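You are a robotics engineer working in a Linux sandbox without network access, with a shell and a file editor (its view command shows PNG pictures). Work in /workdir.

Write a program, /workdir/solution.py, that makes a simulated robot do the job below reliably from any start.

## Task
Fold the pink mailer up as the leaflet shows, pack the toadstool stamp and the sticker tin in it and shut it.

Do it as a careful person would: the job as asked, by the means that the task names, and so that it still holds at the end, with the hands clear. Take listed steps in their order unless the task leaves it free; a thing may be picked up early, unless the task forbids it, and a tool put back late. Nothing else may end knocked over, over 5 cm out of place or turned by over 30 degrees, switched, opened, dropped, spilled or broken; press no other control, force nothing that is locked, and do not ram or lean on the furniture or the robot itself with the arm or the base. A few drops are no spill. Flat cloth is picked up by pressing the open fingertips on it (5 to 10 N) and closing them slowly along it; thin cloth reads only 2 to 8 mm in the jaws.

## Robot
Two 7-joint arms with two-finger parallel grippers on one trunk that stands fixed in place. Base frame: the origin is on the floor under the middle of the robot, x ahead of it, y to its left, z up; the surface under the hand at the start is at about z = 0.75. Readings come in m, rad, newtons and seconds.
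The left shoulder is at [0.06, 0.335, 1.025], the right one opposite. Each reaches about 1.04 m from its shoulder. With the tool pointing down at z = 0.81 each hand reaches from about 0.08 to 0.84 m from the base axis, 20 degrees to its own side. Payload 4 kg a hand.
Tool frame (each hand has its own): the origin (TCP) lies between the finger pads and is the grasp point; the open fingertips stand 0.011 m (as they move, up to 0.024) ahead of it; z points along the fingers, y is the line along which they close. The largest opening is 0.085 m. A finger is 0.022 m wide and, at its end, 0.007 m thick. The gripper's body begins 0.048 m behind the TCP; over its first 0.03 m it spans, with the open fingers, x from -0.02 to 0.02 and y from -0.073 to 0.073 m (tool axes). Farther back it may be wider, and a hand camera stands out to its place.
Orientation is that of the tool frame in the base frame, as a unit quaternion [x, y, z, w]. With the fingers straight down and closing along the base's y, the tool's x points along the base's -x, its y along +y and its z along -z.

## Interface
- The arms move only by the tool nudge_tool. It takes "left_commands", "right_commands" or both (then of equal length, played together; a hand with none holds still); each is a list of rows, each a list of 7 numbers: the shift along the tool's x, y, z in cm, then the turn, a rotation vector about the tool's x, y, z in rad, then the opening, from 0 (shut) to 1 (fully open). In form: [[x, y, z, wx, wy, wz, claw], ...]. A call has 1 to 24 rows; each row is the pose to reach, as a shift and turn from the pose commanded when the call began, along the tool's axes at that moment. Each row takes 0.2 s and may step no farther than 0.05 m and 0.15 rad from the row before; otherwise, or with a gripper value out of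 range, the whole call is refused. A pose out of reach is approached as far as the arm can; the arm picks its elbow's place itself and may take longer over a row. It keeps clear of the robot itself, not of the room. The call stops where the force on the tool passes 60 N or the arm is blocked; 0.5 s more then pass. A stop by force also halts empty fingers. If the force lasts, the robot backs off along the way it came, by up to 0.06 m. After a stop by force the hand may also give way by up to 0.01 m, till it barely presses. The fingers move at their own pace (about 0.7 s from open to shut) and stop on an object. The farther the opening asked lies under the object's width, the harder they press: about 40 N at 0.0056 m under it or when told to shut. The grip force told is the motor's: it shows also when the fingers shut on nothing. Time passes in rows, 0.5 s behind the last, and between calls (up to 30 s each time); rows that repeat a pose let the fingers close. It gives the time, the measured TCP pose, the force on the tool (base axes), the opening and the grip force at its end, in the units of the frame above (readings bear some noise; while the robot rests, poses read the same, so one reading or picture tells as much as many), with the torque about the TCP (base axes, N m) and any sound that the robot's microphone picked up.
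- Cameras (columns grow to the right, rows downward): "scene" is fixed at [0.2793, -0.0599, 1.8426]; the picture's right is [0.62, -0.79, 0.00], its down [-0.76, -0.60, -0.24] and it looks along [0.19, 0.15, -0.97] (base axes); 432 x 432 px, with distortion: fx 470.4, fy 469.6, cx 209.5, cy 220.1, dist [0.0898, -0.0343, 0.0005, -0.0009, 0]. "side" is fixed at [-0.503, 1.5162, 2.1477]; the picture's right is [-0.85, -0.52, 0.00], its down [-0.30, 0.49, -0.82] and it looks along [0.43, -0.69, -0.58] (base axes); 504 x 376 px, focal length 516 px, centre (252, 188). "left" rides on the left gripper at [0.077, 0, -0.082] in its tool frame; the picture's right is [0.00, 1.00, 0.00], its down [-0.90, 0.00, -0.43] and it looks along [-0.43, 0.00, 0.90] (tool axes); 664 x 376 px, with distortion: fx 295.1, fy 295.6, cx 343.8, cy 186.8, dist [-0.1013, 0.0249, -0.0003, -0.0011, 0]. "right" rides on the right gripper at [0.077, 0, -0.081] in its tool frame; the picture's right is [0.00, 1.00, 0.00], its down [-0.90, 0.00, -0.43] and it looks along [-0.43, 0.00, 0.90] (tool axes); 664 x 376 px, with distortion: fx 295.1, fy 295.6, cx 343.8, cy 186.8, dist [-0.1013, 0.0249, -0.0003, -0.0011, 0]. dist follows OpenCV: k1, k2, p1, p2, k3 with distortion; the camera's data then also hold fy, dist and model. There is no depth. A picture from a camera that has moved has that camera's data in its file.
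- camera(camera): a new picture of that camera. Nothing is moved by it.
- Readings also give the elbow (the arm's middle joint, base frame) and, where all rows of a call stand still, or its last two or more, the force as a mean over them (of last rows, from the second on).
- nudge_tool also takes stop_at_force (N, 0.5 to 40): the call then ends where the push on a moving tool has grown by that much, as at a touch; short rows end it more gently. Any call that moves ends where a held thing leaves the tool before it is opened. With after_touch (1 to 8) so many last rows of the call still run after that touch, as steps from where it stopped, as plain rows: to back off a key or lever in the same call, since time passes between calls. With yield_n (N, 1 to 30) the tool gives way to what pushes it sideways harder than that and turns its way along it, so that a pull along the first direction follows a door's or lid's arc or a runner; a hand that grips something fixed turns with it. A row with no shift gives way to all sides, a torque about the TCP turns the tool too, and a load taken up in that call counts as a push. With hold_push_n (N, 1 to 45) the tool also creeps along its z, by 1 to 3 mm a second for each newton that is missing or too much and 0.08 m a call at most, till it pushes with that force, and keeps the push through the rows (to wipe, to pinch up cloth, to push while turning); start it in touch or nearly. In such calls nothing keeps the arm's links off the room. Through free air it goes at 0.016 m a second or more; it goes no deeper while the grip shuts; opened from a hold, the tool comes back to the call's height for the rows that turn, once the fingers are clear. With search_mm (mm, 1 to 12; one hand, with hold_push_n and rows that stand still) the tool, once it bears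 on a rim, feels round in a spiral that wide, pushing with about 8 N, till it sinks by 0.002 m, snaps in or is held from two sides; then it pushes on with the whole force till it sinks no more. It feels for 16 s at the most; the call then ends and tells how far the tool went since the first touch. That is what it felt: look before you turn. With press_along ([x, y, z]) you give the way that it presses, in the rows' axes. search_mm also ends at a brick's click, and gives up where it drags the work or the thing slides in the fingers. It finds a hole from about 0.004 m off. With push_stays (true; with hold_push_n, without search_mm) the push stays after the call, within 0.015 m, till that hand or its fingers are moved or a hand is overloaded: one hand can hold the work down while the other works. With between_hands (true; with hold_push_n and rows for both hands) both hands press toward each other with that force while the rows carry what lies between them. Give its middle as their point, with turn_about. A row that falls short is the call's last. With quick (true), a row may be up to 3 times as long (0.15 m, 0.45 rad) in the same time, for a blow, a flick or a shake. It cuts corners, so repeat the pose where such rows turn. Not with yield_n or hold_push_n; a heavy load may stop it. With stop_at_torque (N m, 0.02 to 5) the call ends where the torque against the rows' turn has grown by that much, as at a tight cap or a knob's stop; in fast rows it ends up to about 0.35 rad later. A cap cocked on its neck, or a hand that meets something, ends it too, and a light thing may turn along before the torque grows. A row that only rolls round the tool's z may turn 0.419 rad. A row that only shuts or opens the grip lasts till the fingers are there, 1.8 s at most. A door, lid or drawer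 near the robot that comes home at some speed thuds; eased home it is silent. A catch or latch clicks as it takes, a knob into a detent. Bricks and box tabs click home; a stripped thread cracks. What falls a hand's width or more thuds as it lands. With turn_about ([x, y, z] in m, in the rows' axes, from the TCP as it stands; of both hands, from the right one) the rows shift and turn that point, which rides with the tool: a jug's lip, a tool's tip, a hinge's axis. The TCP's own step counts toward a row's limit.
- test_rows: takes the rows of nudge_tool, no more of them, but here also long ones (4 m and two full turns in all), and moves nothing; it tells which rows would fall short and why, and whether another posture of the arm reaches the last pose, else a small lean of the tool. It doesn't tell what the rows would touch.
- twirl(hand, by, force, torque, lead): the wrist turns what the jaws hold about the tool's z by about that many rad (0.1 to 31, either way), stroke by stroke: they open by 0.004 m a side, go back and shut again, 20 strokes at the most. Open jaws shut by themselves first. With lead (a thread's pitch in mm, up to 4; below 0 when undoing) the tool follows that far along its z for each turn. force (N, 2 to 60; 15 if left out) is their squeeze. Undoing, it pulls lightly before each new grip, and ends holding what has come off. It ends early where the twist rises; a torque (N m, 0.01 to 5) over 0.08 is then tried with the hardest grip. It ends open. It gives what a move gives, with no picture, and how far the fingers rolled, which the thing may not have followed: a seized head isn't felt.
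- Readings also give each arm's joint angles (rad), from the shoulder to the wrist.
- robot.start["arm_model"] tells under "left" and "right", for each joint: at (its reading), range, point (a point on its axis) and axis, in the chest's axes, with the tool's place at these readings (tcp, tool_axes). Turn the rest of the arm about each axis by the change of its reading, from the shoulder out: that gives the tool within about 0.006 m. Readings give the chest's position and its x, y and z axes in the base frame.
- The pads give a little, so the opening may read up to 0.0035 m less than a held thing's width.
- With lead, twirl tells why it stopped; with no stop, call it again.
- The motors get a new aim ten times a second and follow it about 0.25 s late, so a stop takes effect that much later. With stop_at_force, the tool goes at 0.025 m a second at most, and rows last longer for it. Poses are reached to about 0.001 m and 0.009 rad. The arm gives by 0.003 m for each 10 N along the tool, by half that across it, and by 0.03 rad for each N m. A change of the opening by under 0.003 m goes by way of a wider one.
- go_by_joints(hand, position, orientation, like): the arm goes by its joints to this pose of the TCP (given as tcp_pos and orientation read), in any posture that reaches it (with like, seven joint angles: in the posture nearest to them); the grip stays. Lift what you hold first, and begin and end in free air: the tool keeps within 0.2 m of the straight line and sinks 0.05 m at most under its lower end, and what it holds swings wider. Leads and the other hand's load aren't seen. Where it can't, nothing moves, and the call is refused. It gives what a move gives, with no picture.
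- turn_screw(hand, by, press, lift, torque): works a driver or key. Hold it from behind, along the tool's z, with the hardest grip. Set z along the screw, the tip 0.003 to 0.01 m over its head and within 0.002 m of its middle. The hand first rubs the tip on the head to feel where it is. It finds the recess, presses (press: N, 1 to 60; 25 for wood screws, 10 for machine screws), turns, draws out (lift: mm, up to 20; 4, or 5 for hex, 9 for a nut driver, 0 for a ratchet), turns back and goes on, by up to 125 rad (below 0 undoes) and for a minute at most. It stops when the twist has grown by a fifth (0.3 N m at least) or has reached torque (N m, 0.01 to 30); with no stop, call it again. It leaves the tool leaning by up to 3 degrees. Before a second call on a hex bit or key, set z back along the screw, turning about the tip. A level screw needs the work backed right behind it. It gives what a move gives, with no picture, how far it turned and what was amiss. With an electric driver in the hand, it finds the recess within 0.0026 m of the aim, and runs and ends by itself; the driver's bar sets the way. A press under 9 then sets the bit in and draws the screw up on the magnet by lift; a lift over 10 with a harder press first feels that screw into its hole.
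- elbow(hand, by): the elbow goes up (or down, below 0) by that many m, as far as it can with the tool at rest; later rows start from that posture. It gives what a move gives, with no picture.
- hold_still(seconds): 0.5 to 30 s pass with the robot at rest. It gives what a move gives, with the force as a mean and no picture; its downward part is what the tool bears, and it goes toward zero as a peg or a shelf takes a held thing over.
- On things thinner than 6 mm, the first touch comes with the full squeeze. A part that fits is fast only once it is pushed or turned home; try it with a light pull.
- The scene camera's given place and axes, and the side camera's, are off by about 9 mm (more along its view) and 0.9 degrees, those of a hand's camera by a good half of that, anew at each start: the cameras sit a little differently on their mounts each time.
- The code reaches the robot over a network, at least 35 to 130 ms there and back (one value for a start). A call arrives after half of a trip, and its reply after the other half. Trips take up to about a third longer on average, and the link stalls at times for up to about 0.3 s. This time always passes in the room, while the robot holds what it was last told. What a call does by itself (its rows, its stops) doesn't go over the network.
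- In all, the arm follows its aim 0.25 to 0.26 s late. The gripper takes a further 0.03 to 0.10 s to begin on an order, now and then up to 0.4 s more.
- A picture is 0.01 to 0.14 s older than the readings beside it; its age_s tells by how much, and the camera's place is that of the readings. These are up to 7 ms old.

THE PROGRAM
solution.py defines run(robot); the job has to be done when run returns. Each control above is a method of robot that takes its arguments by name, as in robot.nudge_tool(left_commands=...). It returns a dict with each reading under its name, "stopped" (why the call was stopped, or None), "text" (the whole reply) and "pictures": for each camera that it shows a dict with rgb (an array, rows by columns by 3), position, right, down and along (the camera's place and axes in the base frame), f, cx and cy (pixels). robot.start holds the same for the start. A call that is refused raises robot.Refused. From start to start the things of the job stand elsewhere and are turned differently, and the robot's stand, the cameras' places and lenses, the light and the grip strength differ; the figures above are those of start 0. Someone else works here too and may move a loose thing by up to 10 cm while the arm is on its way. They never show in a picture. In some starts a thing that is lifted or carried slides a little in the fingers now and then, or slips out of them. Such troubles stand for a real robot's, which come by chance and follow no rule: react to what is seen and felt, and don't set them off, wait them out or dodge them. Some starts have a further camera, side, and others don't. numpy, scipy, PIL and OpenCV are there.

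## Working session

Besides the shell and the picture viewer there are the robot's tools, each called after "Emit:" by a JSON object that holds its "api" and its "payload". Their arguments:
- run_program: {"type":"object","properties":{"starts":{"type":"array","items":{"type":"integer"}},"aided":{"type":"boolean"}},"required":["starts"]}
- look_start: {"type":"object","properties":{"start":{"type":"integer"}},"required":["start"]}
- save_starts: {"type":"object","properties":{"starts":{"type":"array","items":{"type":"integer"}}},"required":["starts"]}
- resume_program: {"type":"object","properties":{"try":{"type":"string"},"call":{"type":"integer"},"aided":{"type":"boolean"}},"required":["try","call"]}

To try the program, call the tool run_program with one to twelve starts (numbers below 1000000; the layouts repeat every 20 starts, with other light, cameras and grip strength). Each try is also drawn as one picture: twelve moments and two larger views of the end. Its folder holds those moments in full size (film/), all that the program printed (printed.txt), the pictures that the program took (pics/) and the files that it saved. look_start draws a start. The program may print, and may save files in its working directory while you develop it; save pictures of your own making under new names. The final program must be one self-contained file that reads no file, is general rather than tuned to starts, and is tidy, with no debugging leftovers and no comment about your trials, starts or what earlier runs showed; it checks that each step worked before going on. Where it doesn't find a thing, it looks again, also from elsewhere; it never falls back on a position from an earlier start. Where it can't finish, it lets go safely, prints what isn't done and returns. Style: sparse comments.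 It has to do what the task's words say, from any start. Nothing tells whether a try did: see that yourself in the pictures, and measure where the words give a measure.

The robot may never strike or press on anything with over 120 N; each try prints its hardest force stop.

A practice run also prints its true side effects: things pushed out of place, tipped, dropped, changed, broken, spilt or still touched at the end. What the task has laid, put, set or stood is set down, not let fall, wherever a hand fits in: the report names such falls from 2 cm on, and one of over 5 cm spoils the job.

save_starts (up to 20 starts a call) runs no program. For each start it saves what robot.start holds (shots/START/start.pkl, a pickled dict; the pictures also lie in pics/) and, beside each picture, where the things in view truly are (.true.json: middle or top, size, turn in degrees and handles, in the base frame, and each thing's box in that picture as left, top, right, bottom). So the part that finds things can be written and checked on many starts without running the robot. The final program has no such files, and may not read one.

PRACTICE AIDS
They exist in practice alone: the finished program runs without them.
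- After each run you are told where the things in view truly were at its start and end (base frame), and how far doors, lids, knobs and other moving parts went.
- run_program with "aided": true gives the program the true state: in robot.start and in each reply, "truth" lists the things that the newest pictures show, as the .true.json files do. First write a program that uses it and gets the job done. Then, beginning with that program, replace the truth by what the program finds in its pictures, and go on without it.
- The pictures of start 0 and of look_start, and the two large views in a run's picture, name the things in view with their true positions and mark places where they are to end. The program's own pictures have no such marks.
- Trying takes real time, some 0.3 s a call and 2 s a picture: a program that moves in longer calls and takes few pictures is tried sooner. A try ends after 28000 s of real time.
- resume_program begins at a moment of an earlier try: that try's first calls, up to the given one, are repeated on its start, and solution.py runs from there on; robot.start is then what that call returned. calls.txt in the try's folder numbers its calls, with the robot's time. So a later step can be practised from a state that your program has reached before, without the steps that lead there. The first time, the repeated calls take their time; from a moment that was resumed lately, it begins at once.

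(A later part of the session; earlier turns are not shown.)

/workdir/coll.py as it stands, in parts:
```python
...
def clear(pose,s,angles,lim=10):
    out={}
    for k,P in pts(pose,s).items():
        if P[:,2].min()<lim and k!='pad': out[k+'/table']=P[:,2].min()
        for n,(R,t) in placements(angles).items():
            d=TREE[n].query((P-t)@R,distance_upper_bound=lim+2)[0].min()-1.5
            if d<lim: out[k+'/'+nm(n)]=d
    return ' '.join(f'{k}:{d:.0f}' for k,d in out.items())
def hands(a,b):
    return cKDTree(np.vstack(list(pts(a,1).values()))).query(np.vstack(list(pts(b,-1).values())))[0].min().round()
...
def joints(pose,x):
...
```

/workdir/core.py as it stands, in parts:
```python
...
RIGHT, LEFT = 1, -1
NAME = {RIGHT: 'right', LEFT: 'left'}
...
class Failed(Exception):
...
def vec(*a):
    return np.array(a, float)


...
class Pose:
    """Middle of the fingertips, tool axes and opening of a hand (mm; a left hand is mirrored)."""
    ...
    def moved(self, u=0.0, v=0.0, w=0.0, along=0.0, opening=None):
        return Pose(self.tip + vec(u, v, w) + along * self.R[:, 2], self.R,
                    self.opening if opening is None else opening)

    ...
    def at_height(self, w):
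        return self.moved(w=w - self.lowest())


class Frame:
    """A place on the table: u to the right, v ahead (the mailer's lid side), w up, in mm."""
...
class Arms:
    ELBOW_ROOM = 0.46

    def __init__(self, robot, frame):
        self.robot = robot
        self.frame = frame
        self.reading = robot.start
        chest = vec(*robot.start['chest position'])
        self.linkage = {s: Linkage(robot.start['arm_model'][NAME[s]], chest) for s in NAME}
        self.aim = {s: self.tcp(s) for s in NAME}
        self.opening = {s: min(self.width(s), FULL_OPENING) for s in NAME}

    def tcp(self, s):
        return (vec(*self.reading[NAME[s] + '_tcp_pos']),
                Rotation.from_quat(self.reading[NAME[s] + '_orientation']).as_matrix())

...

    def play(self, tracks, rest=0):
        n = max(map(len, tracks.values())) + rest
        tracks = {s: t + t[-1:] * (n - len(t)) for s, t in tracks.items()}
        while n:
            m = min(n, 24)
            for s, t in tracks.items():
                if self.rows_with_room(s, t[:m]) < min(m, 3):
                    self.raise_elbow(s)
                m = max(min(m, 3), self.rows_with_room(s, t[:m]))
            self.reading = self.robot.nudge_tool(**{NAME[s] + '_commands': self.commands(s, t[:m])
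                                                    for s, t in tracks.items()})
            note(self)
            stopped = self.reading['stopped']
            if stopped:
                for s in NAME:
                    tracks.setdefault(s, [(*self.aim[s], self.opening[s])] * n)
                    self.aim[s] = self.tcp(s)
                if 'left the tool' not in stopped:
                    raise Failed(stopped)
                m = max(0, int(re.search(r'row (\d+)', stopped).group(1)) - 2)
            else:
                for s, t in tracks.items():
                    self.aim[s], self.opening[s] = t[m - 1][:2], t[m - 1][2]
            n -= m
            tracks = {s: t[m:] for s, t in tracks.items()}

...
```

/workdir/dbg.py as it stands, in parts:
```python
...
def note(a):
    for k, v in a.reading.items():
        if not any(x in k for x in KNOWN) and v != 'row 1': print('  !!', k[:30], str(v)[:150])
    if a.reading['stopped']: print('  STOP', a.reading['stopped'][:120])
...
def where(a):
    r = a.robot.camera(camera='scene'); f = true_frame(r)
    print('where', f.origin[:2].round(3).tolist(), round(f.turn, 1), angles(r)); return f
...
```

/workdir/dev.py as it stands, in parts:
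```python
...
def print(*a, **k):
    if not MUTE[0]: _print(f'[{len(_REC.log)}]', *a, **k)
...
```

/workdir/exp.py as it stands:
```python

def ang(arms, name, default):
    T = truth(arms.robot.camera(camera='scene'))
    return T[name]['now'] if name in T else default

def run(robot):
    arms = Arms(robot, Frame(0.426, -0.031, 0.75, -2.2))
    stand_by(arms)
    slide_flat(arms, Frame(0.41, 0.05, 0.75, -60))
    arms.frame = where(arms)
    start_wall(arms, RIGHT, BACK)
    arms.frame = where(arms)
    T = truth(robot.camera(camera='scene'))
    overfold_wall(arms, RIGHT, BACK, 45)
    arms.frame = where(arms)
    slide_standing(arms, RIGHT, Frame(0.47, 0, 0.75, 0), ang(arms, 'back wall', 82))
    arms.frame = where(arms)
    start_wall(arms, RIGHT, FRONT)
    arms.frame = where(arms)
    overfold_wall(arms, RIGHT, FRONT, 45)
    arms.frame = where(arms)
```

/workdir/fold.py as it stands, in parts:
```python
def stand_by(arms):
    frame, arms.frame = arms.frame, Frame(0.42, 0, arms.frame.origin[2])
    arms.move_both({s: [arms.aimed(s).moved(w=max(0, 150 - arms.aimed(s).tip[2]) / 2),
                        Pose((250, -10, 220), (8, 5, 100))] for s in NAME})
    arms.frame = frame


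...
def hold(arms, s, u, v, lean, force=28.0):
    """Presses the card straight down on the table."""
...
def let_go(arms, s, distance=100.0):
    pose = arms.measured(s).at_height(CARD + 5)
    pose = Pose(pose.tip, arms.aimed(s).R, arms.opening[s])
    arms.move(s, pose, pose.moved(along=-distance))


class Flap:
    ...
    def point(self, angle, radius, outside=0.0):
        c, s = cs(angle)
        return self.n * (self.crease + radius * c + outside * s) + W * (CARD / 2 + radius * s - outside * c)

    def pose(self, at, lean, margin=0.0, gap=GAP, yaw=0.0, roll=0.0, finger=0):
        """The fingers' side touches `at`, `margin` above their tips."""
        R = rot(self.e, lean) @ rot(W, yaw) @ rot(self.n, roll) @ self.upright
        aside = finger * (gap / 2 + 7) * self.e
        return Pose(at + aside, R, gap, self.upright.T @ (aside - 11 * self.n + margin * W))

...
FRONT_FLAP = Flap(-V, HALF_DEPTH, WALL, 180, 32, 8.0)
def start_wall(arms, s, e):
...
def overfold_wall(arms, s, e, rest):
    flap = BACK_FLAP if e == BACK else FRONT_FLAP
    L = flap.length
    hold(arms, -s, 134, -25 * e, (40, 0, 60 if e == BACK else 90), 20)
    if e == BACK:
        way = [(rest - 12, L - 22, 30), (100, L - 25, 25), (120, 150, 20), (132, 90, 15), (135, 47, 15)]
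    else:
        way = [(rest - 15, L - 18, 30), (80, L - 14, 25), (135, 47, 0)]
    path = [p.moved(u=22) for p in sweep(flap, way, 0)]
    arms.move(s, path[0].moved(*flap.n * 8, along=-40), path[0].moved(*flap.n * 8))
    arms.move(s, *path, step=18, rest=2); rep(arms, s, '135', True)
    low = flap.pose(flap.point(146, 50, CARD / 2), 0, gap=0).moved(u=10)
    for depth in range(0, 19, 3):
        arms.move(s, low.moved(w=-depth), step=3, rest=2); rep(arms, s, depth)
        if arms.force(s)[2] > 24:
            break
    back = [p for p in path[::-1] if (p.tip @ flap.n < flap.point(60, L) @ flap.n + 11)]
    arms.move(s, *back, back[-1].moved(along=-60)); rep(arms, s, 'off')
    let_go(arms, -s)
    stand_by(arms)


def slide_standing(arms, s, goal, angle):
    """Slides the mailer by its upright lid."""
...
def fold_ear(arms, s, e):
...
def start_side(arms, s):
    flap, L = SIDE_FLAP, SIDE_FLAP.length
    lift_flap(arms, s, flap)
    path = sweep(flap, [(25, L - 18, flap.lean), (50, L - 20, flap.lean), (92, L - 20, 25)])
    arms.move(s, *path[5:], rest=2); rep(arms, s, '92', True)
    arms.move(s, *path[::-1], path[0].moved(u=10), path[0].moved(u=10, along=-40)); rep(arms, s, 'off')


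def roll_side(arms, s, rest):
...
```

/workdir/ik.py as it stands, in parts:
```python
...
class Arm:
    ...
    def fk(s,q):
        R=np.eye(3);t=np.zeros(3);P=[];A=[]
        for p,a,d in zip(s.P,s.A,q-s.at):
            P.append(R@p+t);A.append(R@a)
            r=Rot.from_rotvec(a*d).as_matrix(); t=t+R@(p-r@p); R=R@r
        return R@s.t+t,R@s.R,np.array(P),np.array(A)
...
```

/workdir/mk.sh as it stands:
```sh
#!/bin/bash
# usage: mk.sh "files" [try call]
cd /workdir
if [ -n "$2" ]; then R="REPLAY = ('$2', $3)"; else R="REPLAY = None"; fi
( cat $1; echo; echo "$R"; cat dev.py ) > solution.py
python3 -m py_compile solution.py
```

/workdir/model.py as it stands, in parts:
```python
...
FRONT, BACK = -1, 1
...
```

Emit:
{"api": "resume_program", "payload": {"try": "019_start5", "call": 22, "aided": true}}

```text
start 5: the program ran to its end; ended at 178 s after 57 calls; force stops 0; side effects: none; picture: runs/020_start5/film.png
truly, at the start (base frame, m): pink mailer middle [0.426, -0.031, 0.751], turned -92.0 degrees; toadstool stamp middle [0.508, 0.376, 0.759], turned -102.0 degrees; pink mailer inside top [0.43, -0.031, 0.753], turned -92.0 degrees; sticker tin middle [0.428, -0.413, 0.758], turned -43.0 degrees; pink mailer right inner wall middle [0.419, -0.214, 0.751], turned to 0.0 degrees (shut 90.0, open 0.0); pink mailer left inner wall middle [0.433, 0.152, 0.751], turned to 0.0 degrees (shut 90.0, open 0.0); pink mailer left back ear middle [0.512, 0.074, 0.751], turned to 0.0 degrees (shut 90.0, open 0.0); pink mailer left wall top middle [0.432, 0.12, 0.751], turned to 0.0 degrees (shut 90.0, open 0.0); pink mailer right wall top middle [0.42, -0.182, 0.751], turned to 0.0 degrees (shut 90.0, open 0.0); pink mailer left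 outer wall middle [0.431, 0.087, 0.751], turned to -0.0 degrees (shut 90.0, open 0.0); pink mailer right back ear middle [0.503, -0.142, 0.751], turned to 0.0 degrees (shut 90.0, open 0.0); pink mailer left lid wing middle [0.595, 0.061, 0.751], turned to 0.0 degrees (shut 90.0, open 0.0); pink mailer right outer wall middle [0.421, -0.149, 0.751], turned to -0.0 degrees (shut 90.0, open 0.0); pink mailer right lid wing middle [0.587, -0.136, 0.751], turned to 0.0 degrees (shut 90.0, open 0.0); pink mailer right front ear middle [0.34, -0.136, 0.751], turned to -0.0 degrees (shut 90.0, open 0.0); pink mailer left front ear middle [0.349, 0.081, 0.751], turned to -0.0 degrees (shut 90.0, open 0.0)
truly, at the end (base frame, m): pink mailer middle [0.513, -0.001, 0.752], turned -73.0 degrees; toadstool stamp middle [0.508, 0.376, 0.759], turned -102.0 degrees; pink mailer inside top [0.517, 0.0, 0.753], turned -73.0 degrees; sticker tin middle [0.428, -0.413, 0.758], turned -43.0 degrees; pink mailer left lid wing middle [0.548, 0.112, 0.862], turned to 0.0 degrees (shut 90.0, open 0.0); pink mailer left inner wall middle [0.46, 0.174, 0.752], turned to 0.0 degrees (shut 90.0, open 0.0); pink mailer right front ear middle [0.477, -0.126, 0.773], turned to 0.1 degrees (shut 90.0, open 0.0); pink mailer left wall top middle [0.469, 0.143, 0.752], turned to 0.1 degrees (shut 90.0, open 0.0); pink mailer left front ear middle [0.414, 0.082, 0.773], turned to -0.4 degrees (shut 90.0, open 0.0); pink mailer left back ear middle [0.541, 0.12, 0.779], turned to -11.9 degrees (shut 90.0, open 0.0); pink mailer left outer wall middle [0.479, 0.112, 0.752], turned to -0.1 degrees (shut 90.0, open 0.0); pink mailer right lid wing middle [0.606, -0.076, 0.862], turned to 0.0 degrees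 (shut 90.0, open 0.0); pink mailer tuck flap middle [0.585, 0.02, 0.939], turned to 0.6 degrees (shut 90.0, open 0.0); pink mailer right inner wall middle [0.567, -0.176, 0.752], turned to -0.0 degrees (shut 90.0, open 0.0); pink mailer right wall top middle [0.557, -0.146, 0.752], turned to -0.0 degrees (shut 90.0, open 0.0); pink mailer right outer wall middle [0.548, -0.114, 0.752], turned to 0.0 degrees (shut 90.0, open 0.0)
truly, parts that move: pink mailer right inner wall turns from 90 (shut) to 0 (open) degrees: 0 at the start, 0 to 0 on the way, -0 at the end; pink mailer left inner wall turns from 90 (shut) to 0 (open) degrees: 0 at the start, 0 to 0 on the way, 0 at the end; pink mailer left back ear turns from 90 (shut) to 0 (open) degrees: 0 at the start, -30.3 to 0.1 on the way, -11.9 at the end; pink mailer left wall top turns from 90 (shut) to 0 (open) degrees: 0 at the start, 0 to 0.8 on the way, 0.1 at the end; pink mailer right wall top turns from 90 (shut) to 0 (open) degrees: 0 at the start, 0 to 0 on the way, -0 at the end; pink mailer left outer wall turns from 90 (shut) to 0 (open) degrees: -0 at the start, -0.2 to 0.1 on the way, -0.1 at the end; pink mailer right back ear turns from 90 (shut) to 0 (open) degrees: 0 at the start, -30.3 to 0 on the way, -11.9 at the end; pink mailer left lid wing turns from 90 (shut) to 0 (open) degrees: 0 at the start, 0 to 0 on the way, 0 at the end
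12 [ 0.6  0.5 -0.1  1.4 -0.   1.2 -0. ] [0.2361, -0.2086, 1.386]
[44] slid r [ -0.   64.8 191.1] F [ 0.1  0.2 -0.5] 467,1 0 t0 bw=85 lbe=-12 rbe=-12 [ 0.5  0.8 -0.3  1.   0.1  1.4  0.9] [0.3209, -0.2015, 1.3268]
[48] where [0.467, 0.001] 0.0 467,1 0 t0 lbe=-12 rbe=-12
[50] hold l [15.8 -4.1  7.3] F [ 7.5 -3.9 25.3] 467,1 0 t0 bw=85 lbe=-12 rbe=-12 [-0.   0.8 -0.5  1.9 -0.4  0.3  1.6] [0.3708, 0.3366, 1.3052]
[51] hold l [15.8 -4.2  7.3] F [ 1.8 -1.6 28. ] 467,1 0 t0 bw=85 lbe=-12 rbe=-12
[53] down r [   1.  -132.6   -0.3] F [ 0.4 -0.5  1.6] 467,1 0 t0 bw=85 lbe=-12 rbe=-12 [ 0.6  0.8 -0.5  1.9  0.6  0.6  1.8] [0.3062, -0.1884, 1.3364]
[54] in 4.8 r [   1.  -125.5   -0.2] F [-0.7 -6.8  3.7] 467,1 0 t0 bw=85 lbe=-12 rbe=-12
[55] yaw r [  -0.4 -124.7    3.7] F [ 0.2 -5.5  1.2] 467,1 0 t0 bw=85 fw=7 lbe=-12 rbe=-12
[56] ramp r [   0.4 -114.9    7.6] F [ 1.1 -7.  -1.7] 468,1 0 t0 bw=85 fw=18 lbe=-12 rbe=-12 [1.6 0.8 0.5 2.2 1.3 0.2 0.7] [0.0668, -0.04, 1.3328]
[57] up r [ -0.8 -97.1  20.8] F [-0.1 -4.8 -0.6] 469,1 0 t0 bw=84 fw=42 lbe=-12 rbe=-12 [1.5 0.7 0.4 2.2 1.2 0.2 0.8] [0.0907, -0.0534, 1.3429]
[58] 95 r [ -0.9 -63.4  36.4] F [ 0.3 -4.6  1.2] 469,1 0 t0 bw=84 fw=89 lbe=-12 rbe=-12
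[59] off r [   0.4 -139.6   35.2] F [ 0.3 -0.2  0.3] 469,1 0 t0 bw=84 fw=44 lbe=-12 rbe=-12
[61] where [0.468, 0.001] 0.4 468,1 0 t0 bw=84 fw=44 lbe=-12
[65] hold l [140.2  26.9   8.8] F [ 5.6 -3.8 17.8] 469,1 0 t0 bw=84 fw=44 lbe=-12 [-0.3  0.9 -0.4  1.9 -0.8  0.6  2.4] [0.3688, 0.4353, 1.2913]
[66] hold l [140.3  26.8   8.8] F [ 1.6 -0.  16.6] 469,1 0 t0 bw=84 fw=44 lbe=-12
[68] 135 r [ 22.5 -33.   37.3] F [ 1.8 -2.7  1.4] 505,-3 14 t0 bw=83 fw=83 lbe=-12 rbe=-12 [ 0.4  0.8 -0.5  1.7  0.4  0.8  2.1] [0.3279, -0.2254, 1.3333]
[69] 0 r [ 10.2 -25.5  31.2] F [ 2.2 -2.4  0.5] 510,-2 16 t0 bw=83 fw=90 lbe=-12 rbe=-12
[70] 3 r [  9.5 -25.1  28.7] F [ 1.1 -3.3  1.8] 511,-2 16 t0 bw=83 fw=90 lbe=-12 rbe=-12
[71] 6 r [  9.4 -25.1  26.1] F [ 0.8 -2.6  1.2] 511,-2 16 t0 bw=83 fw=90 lbe=-12 rbe=-12
[72] 9 r [  9.5 -24.6  23.3] F [ 0.9 -2.9  1.7] 512,-2 16 t0 bw=83 fw=90 lbe=-12 rbe=-12
[73] 12 r [  9.3 -23.9  21.6] F [ 1.3 -2.8  3.6] 512,-2 16 t0 bw=83 fw=90 lbe=-12 rbe=-12
[74] 15 r [  9.2 -23.8  21.4] F [ 2.8 -3.1  7.6] 512,-2 16 t0 bw=83 fw=90 lbe=-12 rbe=-12
[75] 18 r [  9.1 -23.6  21.4] F [ 4.1 -4.1 13. ] 512,-2 16 t0 bw=83 fw=90 lbe=-12 rbe=-12
[76] off r [  21.8 -120.6   81.2] F [ 0.9 -0.2 -0.4] 514,-2 17 t0 bw=83 fw=51 lbe=-12
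[79] where [0.513, -0.001] 17.0 513,-1 17 t0 lbe=-12
```

```bash
cd /workdir; sed -n '3,13p' runs/020_start5/printed.txt | cut -c1-110; python3 - <<'EOF'
exec(open('coll.py').read()); exec(open('fold.py').read())
f=FRONT_FLAP
for H in [Pose((25,16,0),(35,0,150)).at_height(3),Pose((30,20,0),(35,-5,165)).at_height(3),Pose((40,18,0),(35,0,170)).at_height(3),Pose((55,16,0),(30,0,140)).at_height(3)]:
  print(H.tip,joints(H,.48))
  for a,l in ((90,25),(120,10),(135,0),(152,0)):
    p=f.pose(f.point(a,47,1.5),l,0,0).moved(u=24);A={('wall',1):85,('wall',-1):a}
    print('  ',a,clear(p,1,A,8),'|',clear(H,-1,A,8),hands(p,H))
EOF
```

```text
[29] 135 r [23.  33.2 32.5] F [0.1 1.3 2. ] 410,55 -51 t0 bw=134 l=1 [ 0.5  0.7 -0.2  1.7 -0.2  0.8  1.8] [0.3
[30] 0 r [11.4 26.7 32.5] F [2.9 5.1 6. ] 408,57 -52 t0 bw=139 lbe=-6 rbe=-6
[31] 3 r [11.  26.1 31.3] F [3.5 3.4 8. ] 408,57 -52 t0 bw=141 lbe=-9 rbe=-9
[32] 6 r [10.3 25.4 29.9] F [ 3.6  3.1 10. ] 408,57 -52 t0 bw=143 lbe=-13 rbe=-13
[33] 9 r [ 9.8 25.  28.7] F [ 3.8  3.4 12.8] 408,57 -52 t0 bw=144 lbe=-17 rbe=-17
[34] 12 r [ 9.1 25.  26.7] F [ 4.1  3.4 15.5] 408,57 -52 t0 bw=146 lbe=-21 rbe=-21
[35] 15 r [ 8.6 24.8 25.2] F [ 4.   2.7 17.9] 408,57 -52 t0 bw=148 lbe=-26 rbe=-26
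[36] 18 r [ 8.7 24.1 24.1] F [ 3.2  2.6 19.3] 408,57 -52 t0 bw=149 lbe=-30 rbe=-30
[37] off r [ 22.8 185.2 216.3] F [-0.4  0.7 -1. ] 406,58 -53 t0 bw=87 lbe=-12 rbe=-12 tf=1
[40] where [0.406, 0.058] -52.6 406,58 -53 t0 bw=86 lbe=-12 rbe=-12 tf=1
[43] grip 2.7 r [  1.   65.1 190.4] F [ 0.  -0.   0.2] 405,59 -52 t0 bw=85 lbe=-12 rbe=-12 [ 0.6  0.5 -0.1  1.
[25.         16.          9.63179275] [ 1.9 -1.2  0.7  3.4]
   90 pad/wall-:0 | pad/base:0 link/lid:-1 body/lid:-1 body/wing-:-1 16.0
   120 pad/wall-:0 | pad/base:0 link/wall-:2 link/lid:-1 link/ear--:-0 body/lid:-1 body/wing-:-1 1.0
   135 pad/wall-:0 | pad/base:0 finger/wall-:-0 finger/ear--:7 link/wall-:-1 link/lid:-1 link/ear--:-1 body/lid:-1 body/wing-:-1 1.0
   152 pad/wall-:0 | pad/base:0 pad/wall-:3 finger/wall-:1 link/lid:-1 link/ear--:4 body/lid:-1 body/wing-:-1 1.0
[30.         20.          7.78280112] [ 1.9 -1.4  0.6  3.9]
   90 pad/wall-:0 | pad/base:0 body/lid:7 18.0
   120 pad/wall-:0 | pad/base:0 link/ear--:7 body/lid:7 13.0
   135 pad/wall-:0 | pad/base:0 finger/wall-:6 finger/ear--:7 link/wall-:1 link/ear--:-1 body/lid:7 8.0
   152 pad/wall-:0 | pad/base:0 pad/wall-:8 finger/wall-:-0 finger/ear--:3 link/wall-:8 link/ear--:1 body/lid:7 4.0
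[40.         18.          8.04964318] [ 1.9 -1.1  0.7  3.7]
   90 pad/wall-:0 | pad/base:1 body/lid:3 body/wing-:1 32.0
   120 pad/wall-:0 | pad/base:1 body/lid:3 body/wing-:1 28.0
   135 pad/wall-:0 | pad/base:1 link/wall-:7 link/ear--:5 body/lid:3 body/wing-:1 18.0
   152 pad/wall-:0 | pad/base:1 pad/wall-:7 finger/wall-:1 finger/ear--:1 link/ear--:3 body/lid:3 body/wing-:1 13.0
[55.        16.         9.2164874] [ 1.9 -1.   0.6  3.1]
   90 pad/wall-:0 | pad/base:0 link/lid:-1 link/wing-:-1 body/lid:7 body/wing-:-1 25.0
   120 pad/wall-:0 | pad/base:0 link/lid:-1 link/ear--:0 link/wing-:-1 body/lid:7 body/wing-:-1 1.0
   135 pad/wall-:0 | pad/base:0 finger/wall-:1 finger/ear--:-1 link/lid:-1 link/ear--:3 link/wing-:-1 body/lid:7 body/wing-:-1 2.0
   152 pad/wall-:0 | pad/base:0 pad/wall-:3 finger/wall-:0 finger/ear--:5 link/lid:-1 link/wing-:-1 body/lid:7 body/wing-:-1 2.0
```

```bash
cd /workdir; python3 - <<'EOF'
s=open('fold.py').read()
s=s.replace("hold(arms, -s, 134, -25 * e, (40, 0, 60 if e == BACK else 90), 20)","hold(arms, -s, *((134, -25, (40, 0, 60), 20) if e == BACK else (112, 25, (40, 0, 95), 34)))")
s=s.replace("p.moved(u=22) for p","p.moved(u=22 * e) for p").replace("gap=0).moved(u=10)","gap=0).moved(u=10 if e == BACK else -20)")
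s=s.replace("    for depth in range(0, 19, 3):","    for depth in range(0, 19, 3) if e == BACK else (9, 18):")
open('fold.py','w').write(s)
EOF
cat >> exp.py <<'EOF'
    for s in (RIGHT, LEFT):
        hold(arms, -s, 18, 0, (30, 0, 90), 25)
        for e in (BACK, FRONT):
            fold_ear(arms, s, e)
        let_go(arms, -s)
        stand_by(arms)
        arms.frame = where(arms)
EOF
./mk.sh "core.py model.py dbg.py fold.py exp.py" 020_start5 61
```

```text
(no output)
```

Emit:
{"api": "resume_program", "payload": {"try": "020_start5", "call": 61, "aided": true}}

```text
start 5: the program ran to its end; ended at 286 s after 64 calls; force stops 0; side effects: none; picture: runs/021_start5/film.png
truly, at the start (base frame, m): pink mailer middle [0.426, -0.031, 0.751], turned -92.0 degrees; toadstool stamp middle [0.508, 0.376, 0.759], turned -102.0 degrees; pink mailer inside top [0.43, -0.031, 0.753], turned -92.0 degrees; sticker tin middle [0.428, -0.413, 0.758], turned -43.0 degrees; pink mailer right inner wall middle [0.419, -0.214, 0.751], turned to 0.0 degrees (shut 90.0, open 0.0); pink mailer left inner wall middle [0.433, 0.152, 0.751], turned to 0.0 degrees (shut 90.0, open 0.0); pink mailer left back ear middle [0.512, 0.074, 0.751], turned to 0.0 degrees (shut 90.0, open 0.0); pink mailer left wall top middle [0.432, 0.12, 0.751], turned to 0.0 degrees (shut 90.0, open 0.0); pink mailer right wall top middle [0.42, -0.182, 0.751], turned to 0.0 degrees (shut 90.0, open 0.0); pink mailer left outer wall middle [0.431, 0.087, 0.751], turned to -0.0 degrees (shut 90.0, open 0.0); pink mailer right back ear middle [0.503, -0.142, 0.751], turned to 0.0 degrees (shut 90.0, open 0.0); pink mailer left lid wing middle [0.595, 0.061, 0.751],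 turned to 0.0 degrees (shut 90.0, open 0.0); pink mailer right outer wall middle [0.421, -0.149, 0.751], turned to -0.0 degrees (shut 90.0, open 0.0); pink mailer right lid wing middle [0.587, -0.136, 0.751], turned to 0.0 degrees (shut 90.0, open 0.0); pink mailer right front ear middle [0.34, -0.136, 0.751], turned to -0.0 degrees (shut 90.0, open 0.0); pink mailer left front ear middle [0.349, 0.081, 0.751], turned to -0.0 degrees (shut 90.0, open 0.0)
truly, at the end (base frame, m): pink mailer middle [0.458, -0.105, 0.752], turned -63.0 degrees; toadstool stamp middle [0.508, 0.376, 0.759], turned -102.0 degrees; pink mailer inside top [0.461, -0.103, 0.753], turned -63.0 degrees; sticker tin middle [0.428, -0.413, 0.758], turned -43.0 degrees; pink mailer tuck flap middle [0.525, -0.071, 0.939], turned to 0.6 degrees (shut 90.0, open 0.0); pink mailer right lid wing middle [0.562, -0.162, 0.862], turned to 0.1 degrees (shut 90.0, open 0.0); pink mailer right front ear middle [0.453, -0.229, 0.779], turned to -8.0 degrees (shut 90.0, open 0.0); pink mailer lid middle [0.517, -0.075, 0.862], turned to 0.7 degrees (shut 90.0, open 0.0); pink mailer front wall middle [0.406, -0.132, 0.78], turned to 80.9 degrees (shut 90.0, open 0.0); pink mailer right back ear middle [0.526, -0.164, 0.782], turned to 93.1 degrees (shut 90.0, open 0.0); pink mailer right wall top middle [0.527, -0.239, 0.752], turned to 0.0 degrees (shut 90.0, open 0.0); pink mailer right outer wall middle [0.512, -0.21, 0.752], turned to 0.0 degrees (shut 90.0, open 0.0); pink mailer right inner wall middle [0.542, -0.268, 0.752], turned to 0.0 degrees (shut 90.0, open 0.0); pink mailer left lid wing middle [0.471, 0.013, 0.862], turned to 1.5 degrees (shut 90.0, open 0.0); pink mailer back wall middle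 [0.508, -0.079, 0.781], turned to 82.8 degrees (shut 90.0, open 0.0); pink mailer left front ear middle [0.354, -0.037, 0.779], turned to -8.0 degrees (shut 90.0, open 0.0)
truly, parts that move: pink mailer right inner wall turns from 90 (shut) to 0 (open) degrees: 0 at the start, 0 to 0 on the way, 0 at the end; pink mailer left inner wall turns from 90 (shut) to 0 (open) degrees: 0 at the start, 0 to 0 on the way, -0 at the end; pink mailer left back ear turns from 90 (shut) to 0 (open) degrees: 0 at the start, -29.4 to 0.1 on the way, -11.2 at the end; pink mailer left wall top turns from 90 (shut) to 0 (open) degrees: 0 at the start, 0 to 1.2 on the way, 1 at the end; pink mailer right wall top turns from 90 (shut) to 0 (open) degrees: 0 at the start, 0 to 0 on the way, 0 at the end; pink mailer left outer wall turns from 90 (shut) to 0 (open) degrees: -0 at the start, -0.1 to 1.5 on the way, -0 at the end; pink mailer right back ear turns from 90 (shut) to 0 (open) degrees: 0 at the start, -29.4 to 169.1 on the way, 93.1 at the end; pink mailer left lid wing turns from 90 (shut) to 0 (open) degrees: 0 at the start, 0 to 1.5 on the way, 1.5 at the end
rfe=-8
[98] hold r [ 48.2 -20.9  88.5] F [-0.2 -0.  -0.1] 470,1 1 t0 bw=75 fw=81 lfe=-8 rbe=93 rfe=-8 [ 0.1  0.6 -0.2  1.9  2.4 -0.7 -1.2] [0.3011, -0.3243, 1.3679]
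[99] hold r [ 47.1 -21.2  83.3] F [0.1 0.1 0.2] 470,1 1 t0 bw=75 fw=81 lfe=-8 rbe=93 rfe=-8
[100] hold r [ 48.1 -21.8  77.8] F [-0.2  0.2 -0.1] 470,1 1 t0 bw=75 fw=81 lfe=-8 rbe=93 rfe=-8
[105] start l [118.3  81.8  15.1] F [0.4 0.  0.3] 470,1 1 t0 bw=75 fw=81 lbe=-11 lwt=1 rbe=93 rfe=-8 [-0.2  1.2 -0.4  1.3 -0.4  1.2  2.7] [0.4324, 0.4266, 1.1958]
[108] 90 l [97.7 21.8 11. ] F [0.6 0.3 1.4] 451,-28 23 t1 bw=74 fw=81 lbe=-12 low=2 lwt=1 rbe=93 rfe=-8 [-0.4  0.9 -0.7  2.1 -0.5  0.1  3. ] [0.3678, 0.464, 1.2816]
[109] 150 l [62.  27.6  9.8] F [ 0.2 -0.4 -0.1] 454,-85 28 t0 bw=82 fw=81 lbe=-11 lfe=-8 llw=2 lwt=1 rbe=93 [ 0.4  0.7 -0.2  2.1 -0.4 -0.1  2.6] [0.3088, 0.2417, 1.3506]
[110] 170 l [54.4 35.2 10. ] F [ 0.3  0.  -0.2] 457,-103 27 t0 bw=83 fw=81 lbe=-11 lfe=-8 llw=2 lwt=1 rbe=93 [ 0.6  0.7  0.1  2.  -0.4  0.1  2.6] [0.2784, 0.1801, 1.3526]
[111] 180 l [53.5 38.4 10.1] F [-0.1  0.1  0. ] 458,-105 27 t0 bw=83 fw=81 lbe=-11 lfe=-8 llw=2 lwt=1 rbe=93 [ 0.6  0.7  0.1  2.  -0.3  0.1  2.6] [0.2769, 0.1755, 1.3504]
[114] off l [171.5  23.   91.3] F [-0.3  0.2 -0.3] 458,-105 27 t0 bw=83 fw=81 lbe=-11 lfe=-8 llw=2 lwt=1 rbe=93
[115]   !! left hand out of reach, approa row 5 (row 5: joint 4 at its end (1 is at the shoulder); short by 0.006 m and 0.017 rad)
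[116] start l [146.8 -95.9  95.5] F [-0.1 -0.3  0.4] 458,-105 27 t0 bw=83 fw=81 lbe=-11 lfe=-8 llw=2 lwt=1 rbe=93 [-0.5  0.5 -1.1  2.5  1.9  0.3  0.3] [0.2236, 0.4265, 1.397]
[118] 90 l [126.  -35.2  93. ] F [ 0.4 -0.1  0.2] 458,-105 27 t0 bw=83 fw=81 lbe=-11 lfe=-8 llw=2 lwt=1 rbe=93 [-0.4  0.7 -0.7  2.   2.7 -0.6 -0.3] [0.2924, 0.447, 1.3555]
[119] 150 l [ 92.4 -39.8  95.2] F [0.1 0.2 0.2] 458,-105 27 t0 bw=83 fw=81 lbe=-11 lfe=-8 llw=2 lwt=1 rbe=93 [-0.1  0.7 -0.4  1.8  2.8 -0.9 -0.3] [0.3099, 0.3501, 1.3622]
[120] 170 l [ 83.8 -49.4  97. ] F [-0.1  0.1  0. ] 458,-105 27 t0 bw=83 fw=81 lbe=-11 lfe=-8 llw=2 lwt=1 rbe=93 [ 0.1  0.7 -0.2  1.7  2.8 -1.  -0.4] [0.3151, 0.2987, 1.357]
[121] 180 l [ 82.  -51.5  97.1] F [ 0.2 -0.3  0.1] 458,-105 27 t0 bw=83 fw=81 lbe=-11 lfe=-8 llw=2 lwt=1 rbe=93 [ 0.2  0.7 -0.2  1.7  2.8 -1.  -0.4] [0.3141, 0.2931, 1.3595]
[122] off l [191.2 -41.5 173.3] F [ 0.  -0.1 -0.3] 458,-105 27 t0 bw=83 fw=81 lbe=-11 lfe=-8 llw=2 lwt=1 rbe=93
[125] where [0.458, -0.105] 27.4 458,-105 27 t0 bw=83 fw=81 lfe=-8 llw=2 rbe=93 rfe=-8
```

```bash
cd /workdir; sed -n '1,27p' runs/021_start5/printed.txt | sed 's/t0 //; s/l[bf]e=-[0-9]* //g; s/\[0\.[0-9]*, [-0-9.]*, [0-9.]*\]//' | cut -c1-150; python3 - <<'EOF'
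import pickle
d=pickle.load(open('runs/021_start5/log.pkl','rb'))
for i,(n,k,r) in enumerate(d['log']):
    if 78<=i+1<=91: print(i+1,n,{a[0]:(len(b) if isinstance(b,list) else b) for a,b in k.items()},r.get('right_joint angles'),r.get('right_elbow'))
EOF
```

```text
[61] where [0.468, 0.001] 0.4 468,1 0 bw=84 fw=44 lbe=-12
[65] hold l [119.6  25.6   8.8] F [ 6.  -4.  26.7] 469,0 0 bw=84 fw=44 lwt=1 [-0.3  0.9 -0.5  1.9 -0.7  0.5  2.4] 
[66] hold l [119.5  25.6   8.8] F [ 1.9 -1.7 29.6] 469,0 0 bw=84 fw=44 lwt=1
[68] 135 r [-22.4 -33.4  37.5] F [-0.4 -3.2  1.5] 470,0 1 bw=84 fw=131 lwt=1 [ 0.5  0.8 -0.5  1.6  0.4  0.9  2.1] 
[69] 9 r [-22.1 -25.9  30.1] F [ 3.  -6.7 15.3] 470,0 1 bw=84 fw=143 lwt=1 rbe=-11 rfe=-11
[70] 18 r [-22.5 -23.6  26.8] F [ 3.6 -6.2 22.7] 470,0 1 bw=84 fw=148 lwt=1 rbe=-11 rfe=-24
[71] off r [ -21.3 -121.1   82.1] F [ 0.1 -0.  -0.7] 470,0 1 bw=84 fw=82 lwt=1 rfe=-8
[74] where [0.47, 0.0] 0.9 470,0 1 lwt=1 rbe=-11 rfe=-8
[76] hold l [23.4  0.7  7.5] F [ 5.3 -3.3 18.3] 470,0 1 bw=82 fw=82 lwt=1 rbe=-11 rfe=-8 [ 0.   0.8 -0.4  1.9 -0.5  0.3  1.7] 
[77] hold l [23.5  0.7  7.4] F [ 1.5 -1.8 21.1] 470,0 1 bw=82 fw=82 lwt=1 rbe=-11 rfe=-8
[79] start r [118.4  82.2  15.3] F [ 0.1 -0.  -0.2] 470,0 1 bw=82 fw=82 lwt=1 rbe=-11 [-0.1  1.1 -0.2  1.2 -0.6  1.3  2.8] 
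[80] 90 r [95.5 23.1 12. ] F [ 0.7 -0.1  0.1] 470,0 1 bw=82 fw=82 rbe=89 rfe=-8 [-0.4  0.9 -0.7  2.1 -0.6  0.1  3.1] 
[81] 150 r [62.6 27.3 11.5] F [ 0.9 -0.6  0.1] 470,0 1 bw=78 fw=82 lwt=1 rbe=144 rfe=-8 [ 0.3  0.7 -0.2  2.1 -0.4 -0.1  2.7] 
[82] 170 r [55.5 35.6 10.7] F [ 0.2 -0.6  0.3] 470,0 1 bw=76 fw=82 lwt=1 rbe=164 rfe=-8 [ 0.6  0.7  0.1  2.  -0.4  0.1  2.7] 
[83] 180 r [54.6 38.6 11. ] F [ 0.2 -0.6  0.4] 470,0 1 bw=75 fw=82 lwt=1 rbe=169 rfe=-8 [ 0.6  0.7  0.1  2.  -0.4  0.1  2.7] 
[86] off r [172.6  24.   90.6] F [-0.2  1.  -0.2] 470,0 1 bw=75 fw=81 lwt=1 rbe=93
[87]   !! right hand out of reach, appro row 6 (row 6: joint 4 at its end (1 is at the shoulder); short by 0.026 m and 0.105 rad)
[88] start r [ 147.1 -104.6   99.2] F [-1.   0.1  0.3] 470,0 1 bw=75 fw=81 lwt=1 rbe=93 rfe=-8 [-0.3  0.3 -0.8  2.5  2.4  0.1 -0.1] 
[89] 90 r [125.6 -42.6  96.8] F [-0.  -0.1  0. ] 470,0 1 bw=75 fw=81 lwt=1 rbe=93 rfe=-8 [-0.4  0.6 -0.6  2.   2.6 -0.6 -0.2] 
[90] 150 r [ 92.  -47.3  98.3] F [ 0.5 -0.1  0.2] 470,0 1 bw=75 fw=81 lwt=1 rbe=93 rfe=-8 [-0.   0.6 -0.4  1.8  2.8 -0.9 -0.3] 
[91] 170 r [ 83.3 -57.6  98.3] F [-0.   0.4 -0.4] 470,0 1 bw=75 fw=81 lwt=1 rbe=93 rfe=-8 [ 0.2  0.6 -0.2  1.7  2.8 -1.  -0.4] 
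[92] 180 r [ 82.2 -60.4  98.5] F [-0.4  0.3  0.1] 470,0 1 bw=75 fw=81 lwt=1 rbe=93 rfe=-8 [ 0.2  0.6 -0.2  1.7  2.8 -1.  -0.3] 
[93] off r [188.2 -50.4 178. ] F [0.8 0.1 0.3] 470,0 1 bw=75 fw=81 lwt=1 rbe=93 rfe=-8
[96] where [0.47, 0.001] 0.9 470,1 1 fw=81 lwt=1 rfe=-8
[98] hold r [ 48.2 -20.9  88.5] F [-0.2 -0.  -0.1] 470,1 1 bw=75 fw=81 rbe=93 rfe=-8 [ 0.1  0.6 -0.2  1.9  2.4 -0.7 -1.2] 
[99] hold r [ 47.1 -21.2  83.3] F [0.1 0.1 0.2] 470,1 1 bw=75 fw=81 rbe=93 rfe=-8
[100] hold r [ 48.1 -21.8  77.8] F [-0.2  0.2 -0.1] 470,1 1 bw=75 fw=81 rbe=93 rfe=-8
78 nudge_tool {'r': 13} [-0.122, 1.121, -0.14, 1.19, -0.637, 1.346, 2.806] [0.4362, -0.3816, 1.2087]
79 nudge_tool {'r': 4} [-0.105, 1.134, -0.152, 1.232, -0.648, 1.283, 2.824] [0.4371, -0.378, 1.2035]
80 nudge_tool {'r': 12} [-0.372, 0.92, -0.71, 2.054, -0.583, 0.103, 3.077] [0.3693, -0.4542, 1.2826]
81 nudge_tool {'r': 8} [0.346, 0.679, -0.192, 2.096, -0.374, -0.056, 2.7] [0.3084, -0.2455, 1.3546]
82 nudge_tool {'r': 4} [0.599, 0.675, 0.066, 2.0, -0.363, 0.106, 2.688] [0.281, -0.1855, 1.3525]
83 nudge_tool {'r': 3} [0.616, 0.681, 0.089, 1.981, -0.356, 0.133, 2.684] [0.2774, -0.1806, 1.352]
84 nudge_tool {'r': 5} [-0.262, 0.859, -0.672, 2.107, -0.202, -0.023, 2.672] [0.3656, -0.4198, 1.3025]
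85 elbow {'h': 'right', 'b': 0.2} [0.08, 0.731, -0.171, 2.117, 1.468, -0.358, 0.894] [0.3395, -0.3142, 1.3393]
86 nudge_tool {'r': 6} [-0.042, 0.646, 0.127, 1.918, 2.129, -0.958, 0.241] [0.3137, -0.3459, 1.3548]
87 nudge_tool {'r': 10} [-0.194, 0.169, -0.614, 2.529, 1.588, -0.063, 0.689] [0.1263, -0.3483, 1.4391]
88 nudge_tool {'r': 4} [-0.295, 0.323, -0.813, 2.534, 2.395, 0.14, -0.129] [0.1809, -0.3741, 1.4241]
89 nudge_tool {'r': 12} [-0.351, 0.621, -0.55, 2.005, 2.635, -0.644, -0.232] [0.2868, -0.419, 1.3702]
90 nudge_tool {'r': 8} [-0.047, 0.627, -0.393, 1.81, 2.801, -0.857, -0.325] [0.305, -0.3461, 1.3679]
91 nudge_tool {'r': 4} [0.176, 0.639, -0.213, 1.691, 2.836, -1.026, -0.356] [0.308, -0.2909, 1.3648]
```

```bash
cd /workdir
cat > mock.py <<'EOF'
import sys, pickle, inspect, numpy as np
from scipy.spatial.transform import Rotation as Rot
from ik import Arm
class Mock:
    class Refused(Exception): pass
    def __init__(s, start=5):
        s.start = pickle.load(open(f'shots/{start}/start.pkl', 'rb')); s.t = 0; s.n = 0
        s.arm = {h: Arm(s.start['arm_model'][h], np.array(s.start['chest position'])) for h in ('left', 'right')}
        s.q = {h: np.array(s.start[h + '_joint angles']) for h in s.arm}; s.w = {h: .085 for h in s.arm}
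    def ik(s, h, p, R, q):
        a = s.arm[h]
        for i in range(8):
            t, Rt, P, A = a.fk(q); J = np.vstack([np.cross(A, t - P).T, A.T]); e = np.r_[p - t, Rot.from_matrix(R @ Rt.T).as_rotvec()]
            if np.abs(e).max() < 1e-5: break
            w = np.ones(7)
            for k in range(3):
                dq = (J * w).T @ np.linalg.solve((J * w) @ J.T + 1e-5 * np.eye(6), e)
                bad = (q + dq < a.rng[:, 0] - 1e-4) & (q <= a.rng[:, 0] + 1e-4) | (q + dq > a.rng[:, 1] + 1e-4) & (q >= a.rng[:, 1] - 1e-4)
                if not bad.any(): break
                w[bad] = 0
            q = np.clip(q + np.clip(dq, -.3, .3), *a.rng.T)
        return q, np.abs(e[:3]).max() > .003 or np.abs(e[3:]).max() > .03
    def read(s):
        r = {'stopped': None, 'text': '', 'time': s.t}; s.n += 1
        for h, a in s.arm.items():
            t, R, P, _ = a.fk(s.q[h])
            r.update({h + '_tcp_pos': t, h + '_orientation': Rot.from_matrix(R).as_quat(), h + '_force': np.zeros(3), h + '_grip_width': s.w[h], h + '_grip_force': 0, h + '_joint angles': s.q[h], h + '_elbow': P[3]})
        return r
    def who(s): return '/'.join(f'{f.function}:{f.lineno}' for f in inspect.stack()[2:][::-1] if f.function not in ('play', 'move', 'move_both', '<module>', 'run', 'raise_elbow', 'who'))[-60:]
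    def nudge_tool(s, **k):
        for key, rows in k.items():
            if not key.endswith('commands'): continue
            h = key[:-9]; a = s.arm[h]; t, R, _, _ = a.fk(s.q[h]); Q = []; E = []; short = False; rows = np.array(rows)
            D = np.diff(np.vstack([np.zeros(7), rows]), axis=0); Rs = Rot.from_rotvec(np.vstack([np.zeros(3), rows[:, 3:6]]))
            if np.linalg.norm(D[:, :3], axis=1).max() > 5 or (Rs[:-1].inv() * Rs[1:]).magnitude().max() > .15: print('REFUSED', s.who(), np.linalg.norm(D[:, :3], axis=1).max())
            for r in rows:
                s.q[h], bad = s.ik(h, t + R @ r[:3] / 100, R @ Rot.from_rotvec(r[3:6]).as_matrix(), s.q[h]); short |= bad
                Q.append(s.q[h]); E.append(a.fk(s.q[h])[2][3])
            Q = np.array(Q); E = np.array(E) * [1, 1 if h == 'left' else -1, 1]; s.w[h] = rows[-1, 6] * .0854
            m = [x for x, c in ((f'SHORT', short), (f'q6={Q[:,5].min():.2f}', Q[:, 5].min() < .2), (f'q6={Q[:,5].max():.2f}', Q[:, 5].max() > 1.9), (f'q4={Q[:,3].max():.2f}', Q[:, 3].max() > 2.35), (f'q4={Q[:,3].min():.2f}', Q[:, 3].min() < .45),
                 (f'q7={abs(Q[:,6]).max():.2f}', abs(Q[:, 6]).max() > 2.9), (f'ey={E[:,1].min():.2f}', E[:, 1].min() < .1), (f'ey={E[:,1].max():.2f}', E[:, 1].max() > .48)) if c]
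            if m: print(' ', s.n, h[0], s.who(), *m)
        s.t += .2 * len(rows) + .6
        return s.read()
    def elbow(s, hand, by):
        a = s.arm[hand]; q = s.q[hand]; t, R, P, _ = a.fk(q); z0 = P[3, 2]
        for i in range(200):
            _, _, P, A = a.fk(q); J = np.vstack([np.cross(A, t - P).T, A.T]); n = np.linalg.svd(J)[2][-1]
            g = np.cross(A[:3], P[3] - P[:3])[:, 2] @ n[:3] * np.sign(by)
            if abs(g) < .004 or abs(P[3, 2] - z0) > abs(by): break
            q2 = q + .02 * np.sign(g) * n
            if (q2 < a.rng[:, 0]).any() or (q2 > a.rng[:, 1]).any(): break
            q = s.ik(hand, t, R, q2)[0]
        s.q[hand] = q; s.t += 2; print('  elbow', hand, s.who(), q.round(1)); return s.read()
    def go_by_joints(s, hand, position, orientation, like):
        q = np.array(like, float)
        for i in range(6): q = s.ik(hand, np.array(position), Rot.from_quat(orientation).as_matrix(), q)[0]
        s.q[hand] = q; s.t += 3; return s.read()
def load(*files):
    g = {'note': lambda a: None, 'rep': lambda *a: None}
    for f in files: exec(compile(open(f).read(), f, 'exec'), g)
    return g
EOF
python3 - <<'EOF'
s=open('core.py').read()
s=s.replace("""            else:
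                for s, t in tracks.items():
                    self.aim[s], self""","""            elif any('out of reach' in key for key in self.reading):
                self.aim = {s: self.tcp(s) for s in NAME}
                raise Failed('a pose was out of reach')
            else:
                for s, t in tracks.items():
                    self.aim[s], self""")
s=s.replace("""    def play(self""","""    def straighten(self, s):
        \"\"\"Brings the arm back to its usual posture where it has drifted from it.\"\"\"
        if np.abs(vec(*self.reading[NAME[s] + '_joint angles']) - self.POSTURE).max() > 0.3:
            p, R = self.aim[s]
            self.reading = self.robot.go_by_joints(hand=NAME[s], position=p.tolist(), like=self.POSTURE,
                                                   orientation=Rotation.from_matrix(R).as_quat().tolist())
            note(self)

    def play(self""").replace("    ELBOW_ROOM = 0.46\n","    ELBOW_ROOM = 0.46\n    POSTURE = [-0.42, 0.42, -0.55, 1.6, 0.05, 1.2, 1.95]\n")
open('core.py','w').write(s)
s=open('fold.py').read()
s=s.replace("""    frame, arms.frame = arms.frame, Frame(0.42, 0, arms.frame.origin[2])""","""    frame, arms.frame = arms.frame, Frame(0.46, 0, arms.frame.origin[2])""")
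s=s.replace("""Pose((250, -10, 220), (8, 5, 100))] for s in NAME})
""","""Pose((260, 0, 230), (8, 5, 100))] for s in NAME})
    for s in NAME:
        arms.straighten(s)
""")
open('fold.py','w').write(s)
EOF
cat > mtest.py <<'EOF'
from mock import *
g=load('core.py','model.py','fold.py'); globals().update(g)
X=float(sys.argv[1]); Y=float(sys.argv[2]) if len(sys.argv)>2 else 0
m=Mock(); arms=Arms(m,Frame(0.41,0.05,0.75,-52))
stand_by(arms); print(m.q, arms.reading['left_elbow'])
start_wall(arms,1,BACK); overfold_wall(arms,1,BACK,45)
slide_standing(arms,1,Frame(X,Y,.75,0),85)
start_wall(arms,1,FRONT); overfold_wall(arms,1,FRONT,45)
s=1
hold(arms, -s, 18, 0, (30, 0, 90), 25)
for e in (BACK, FRONT): fold_ear(arms, s, e)
let_go(arms,-s); stand_by(arms)
hold(arms, -s, 18, 0, (30, 0, 90), 25)
start_side(arms,s); roll_side(arms,s,45); print(m.t)
EOF
python3 mtest.py 0.54
```

```text
{'left': array([-0.27884369,  0.37134875, -0.46533642,  1.59780583,  0.01221996,
        1.27266624,  1.57735025]), 'right': array([-0.27969562,  0.37128138, -0.46539549,  1.59787896,  0.01216287,
        1.27274645,  1.57800208])} [0.20252919 0.37719994 1.41793991]
  4 l start_wall:124/hold:39 q6=0.16
  5 l start_wall:124/hold:46 q6=0.15
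  6 l start_wall:124/hold:46 q6=0.13
  7 l start_wall:124/hold:46 q6=0.12
  44 r slide_standing:166 q6=1.95 q4=0.19
  60 r start_wall:125/lift_flap:99 ey=0.07
  61 r start_wall:125/lift_flap:101 ey=0.07
  62 r start_wall:127 ey=0.09
  63 r start_wall:128 ey=0.06
  elbow left overfold_wall:135/hold:37 [-0.   0.7 -0.   1.7 -0.8  0.9  2.2]
  72 r overfold_wall:141 ey=0.07
  73 r overfold_wall:142 ey=0.07
  elbow right fold_ear:185 [-0.1  0.8 -0.   1.2 -0.5  1.5  2.4]
  90 r fold_ear:188 q7=3.05
  91 r fold_ear:188 q6=0.02 q7=3.05
  92 r fold_ear:188 q6=0.19 q7=2.92
  94 r fold_ear:189 q6=0.00 q7=3.05
  95 r fold_ear:185 q6=-0.40 q4=2.45 q7=3.04
  96 r fold_ear:186 q6=-0.46 q4=2.39
  97 r fold_ear:188 q6=-0.42 q7=2.92
  elbow right start_side:197/lift_flap:99 [ 0.   0.8 -0.   1.7 -0.5  0.7  2. ]
  124 r roll_side:211 q7=3.02
  125 r roll_side:213 q7=3.00
299.4
```

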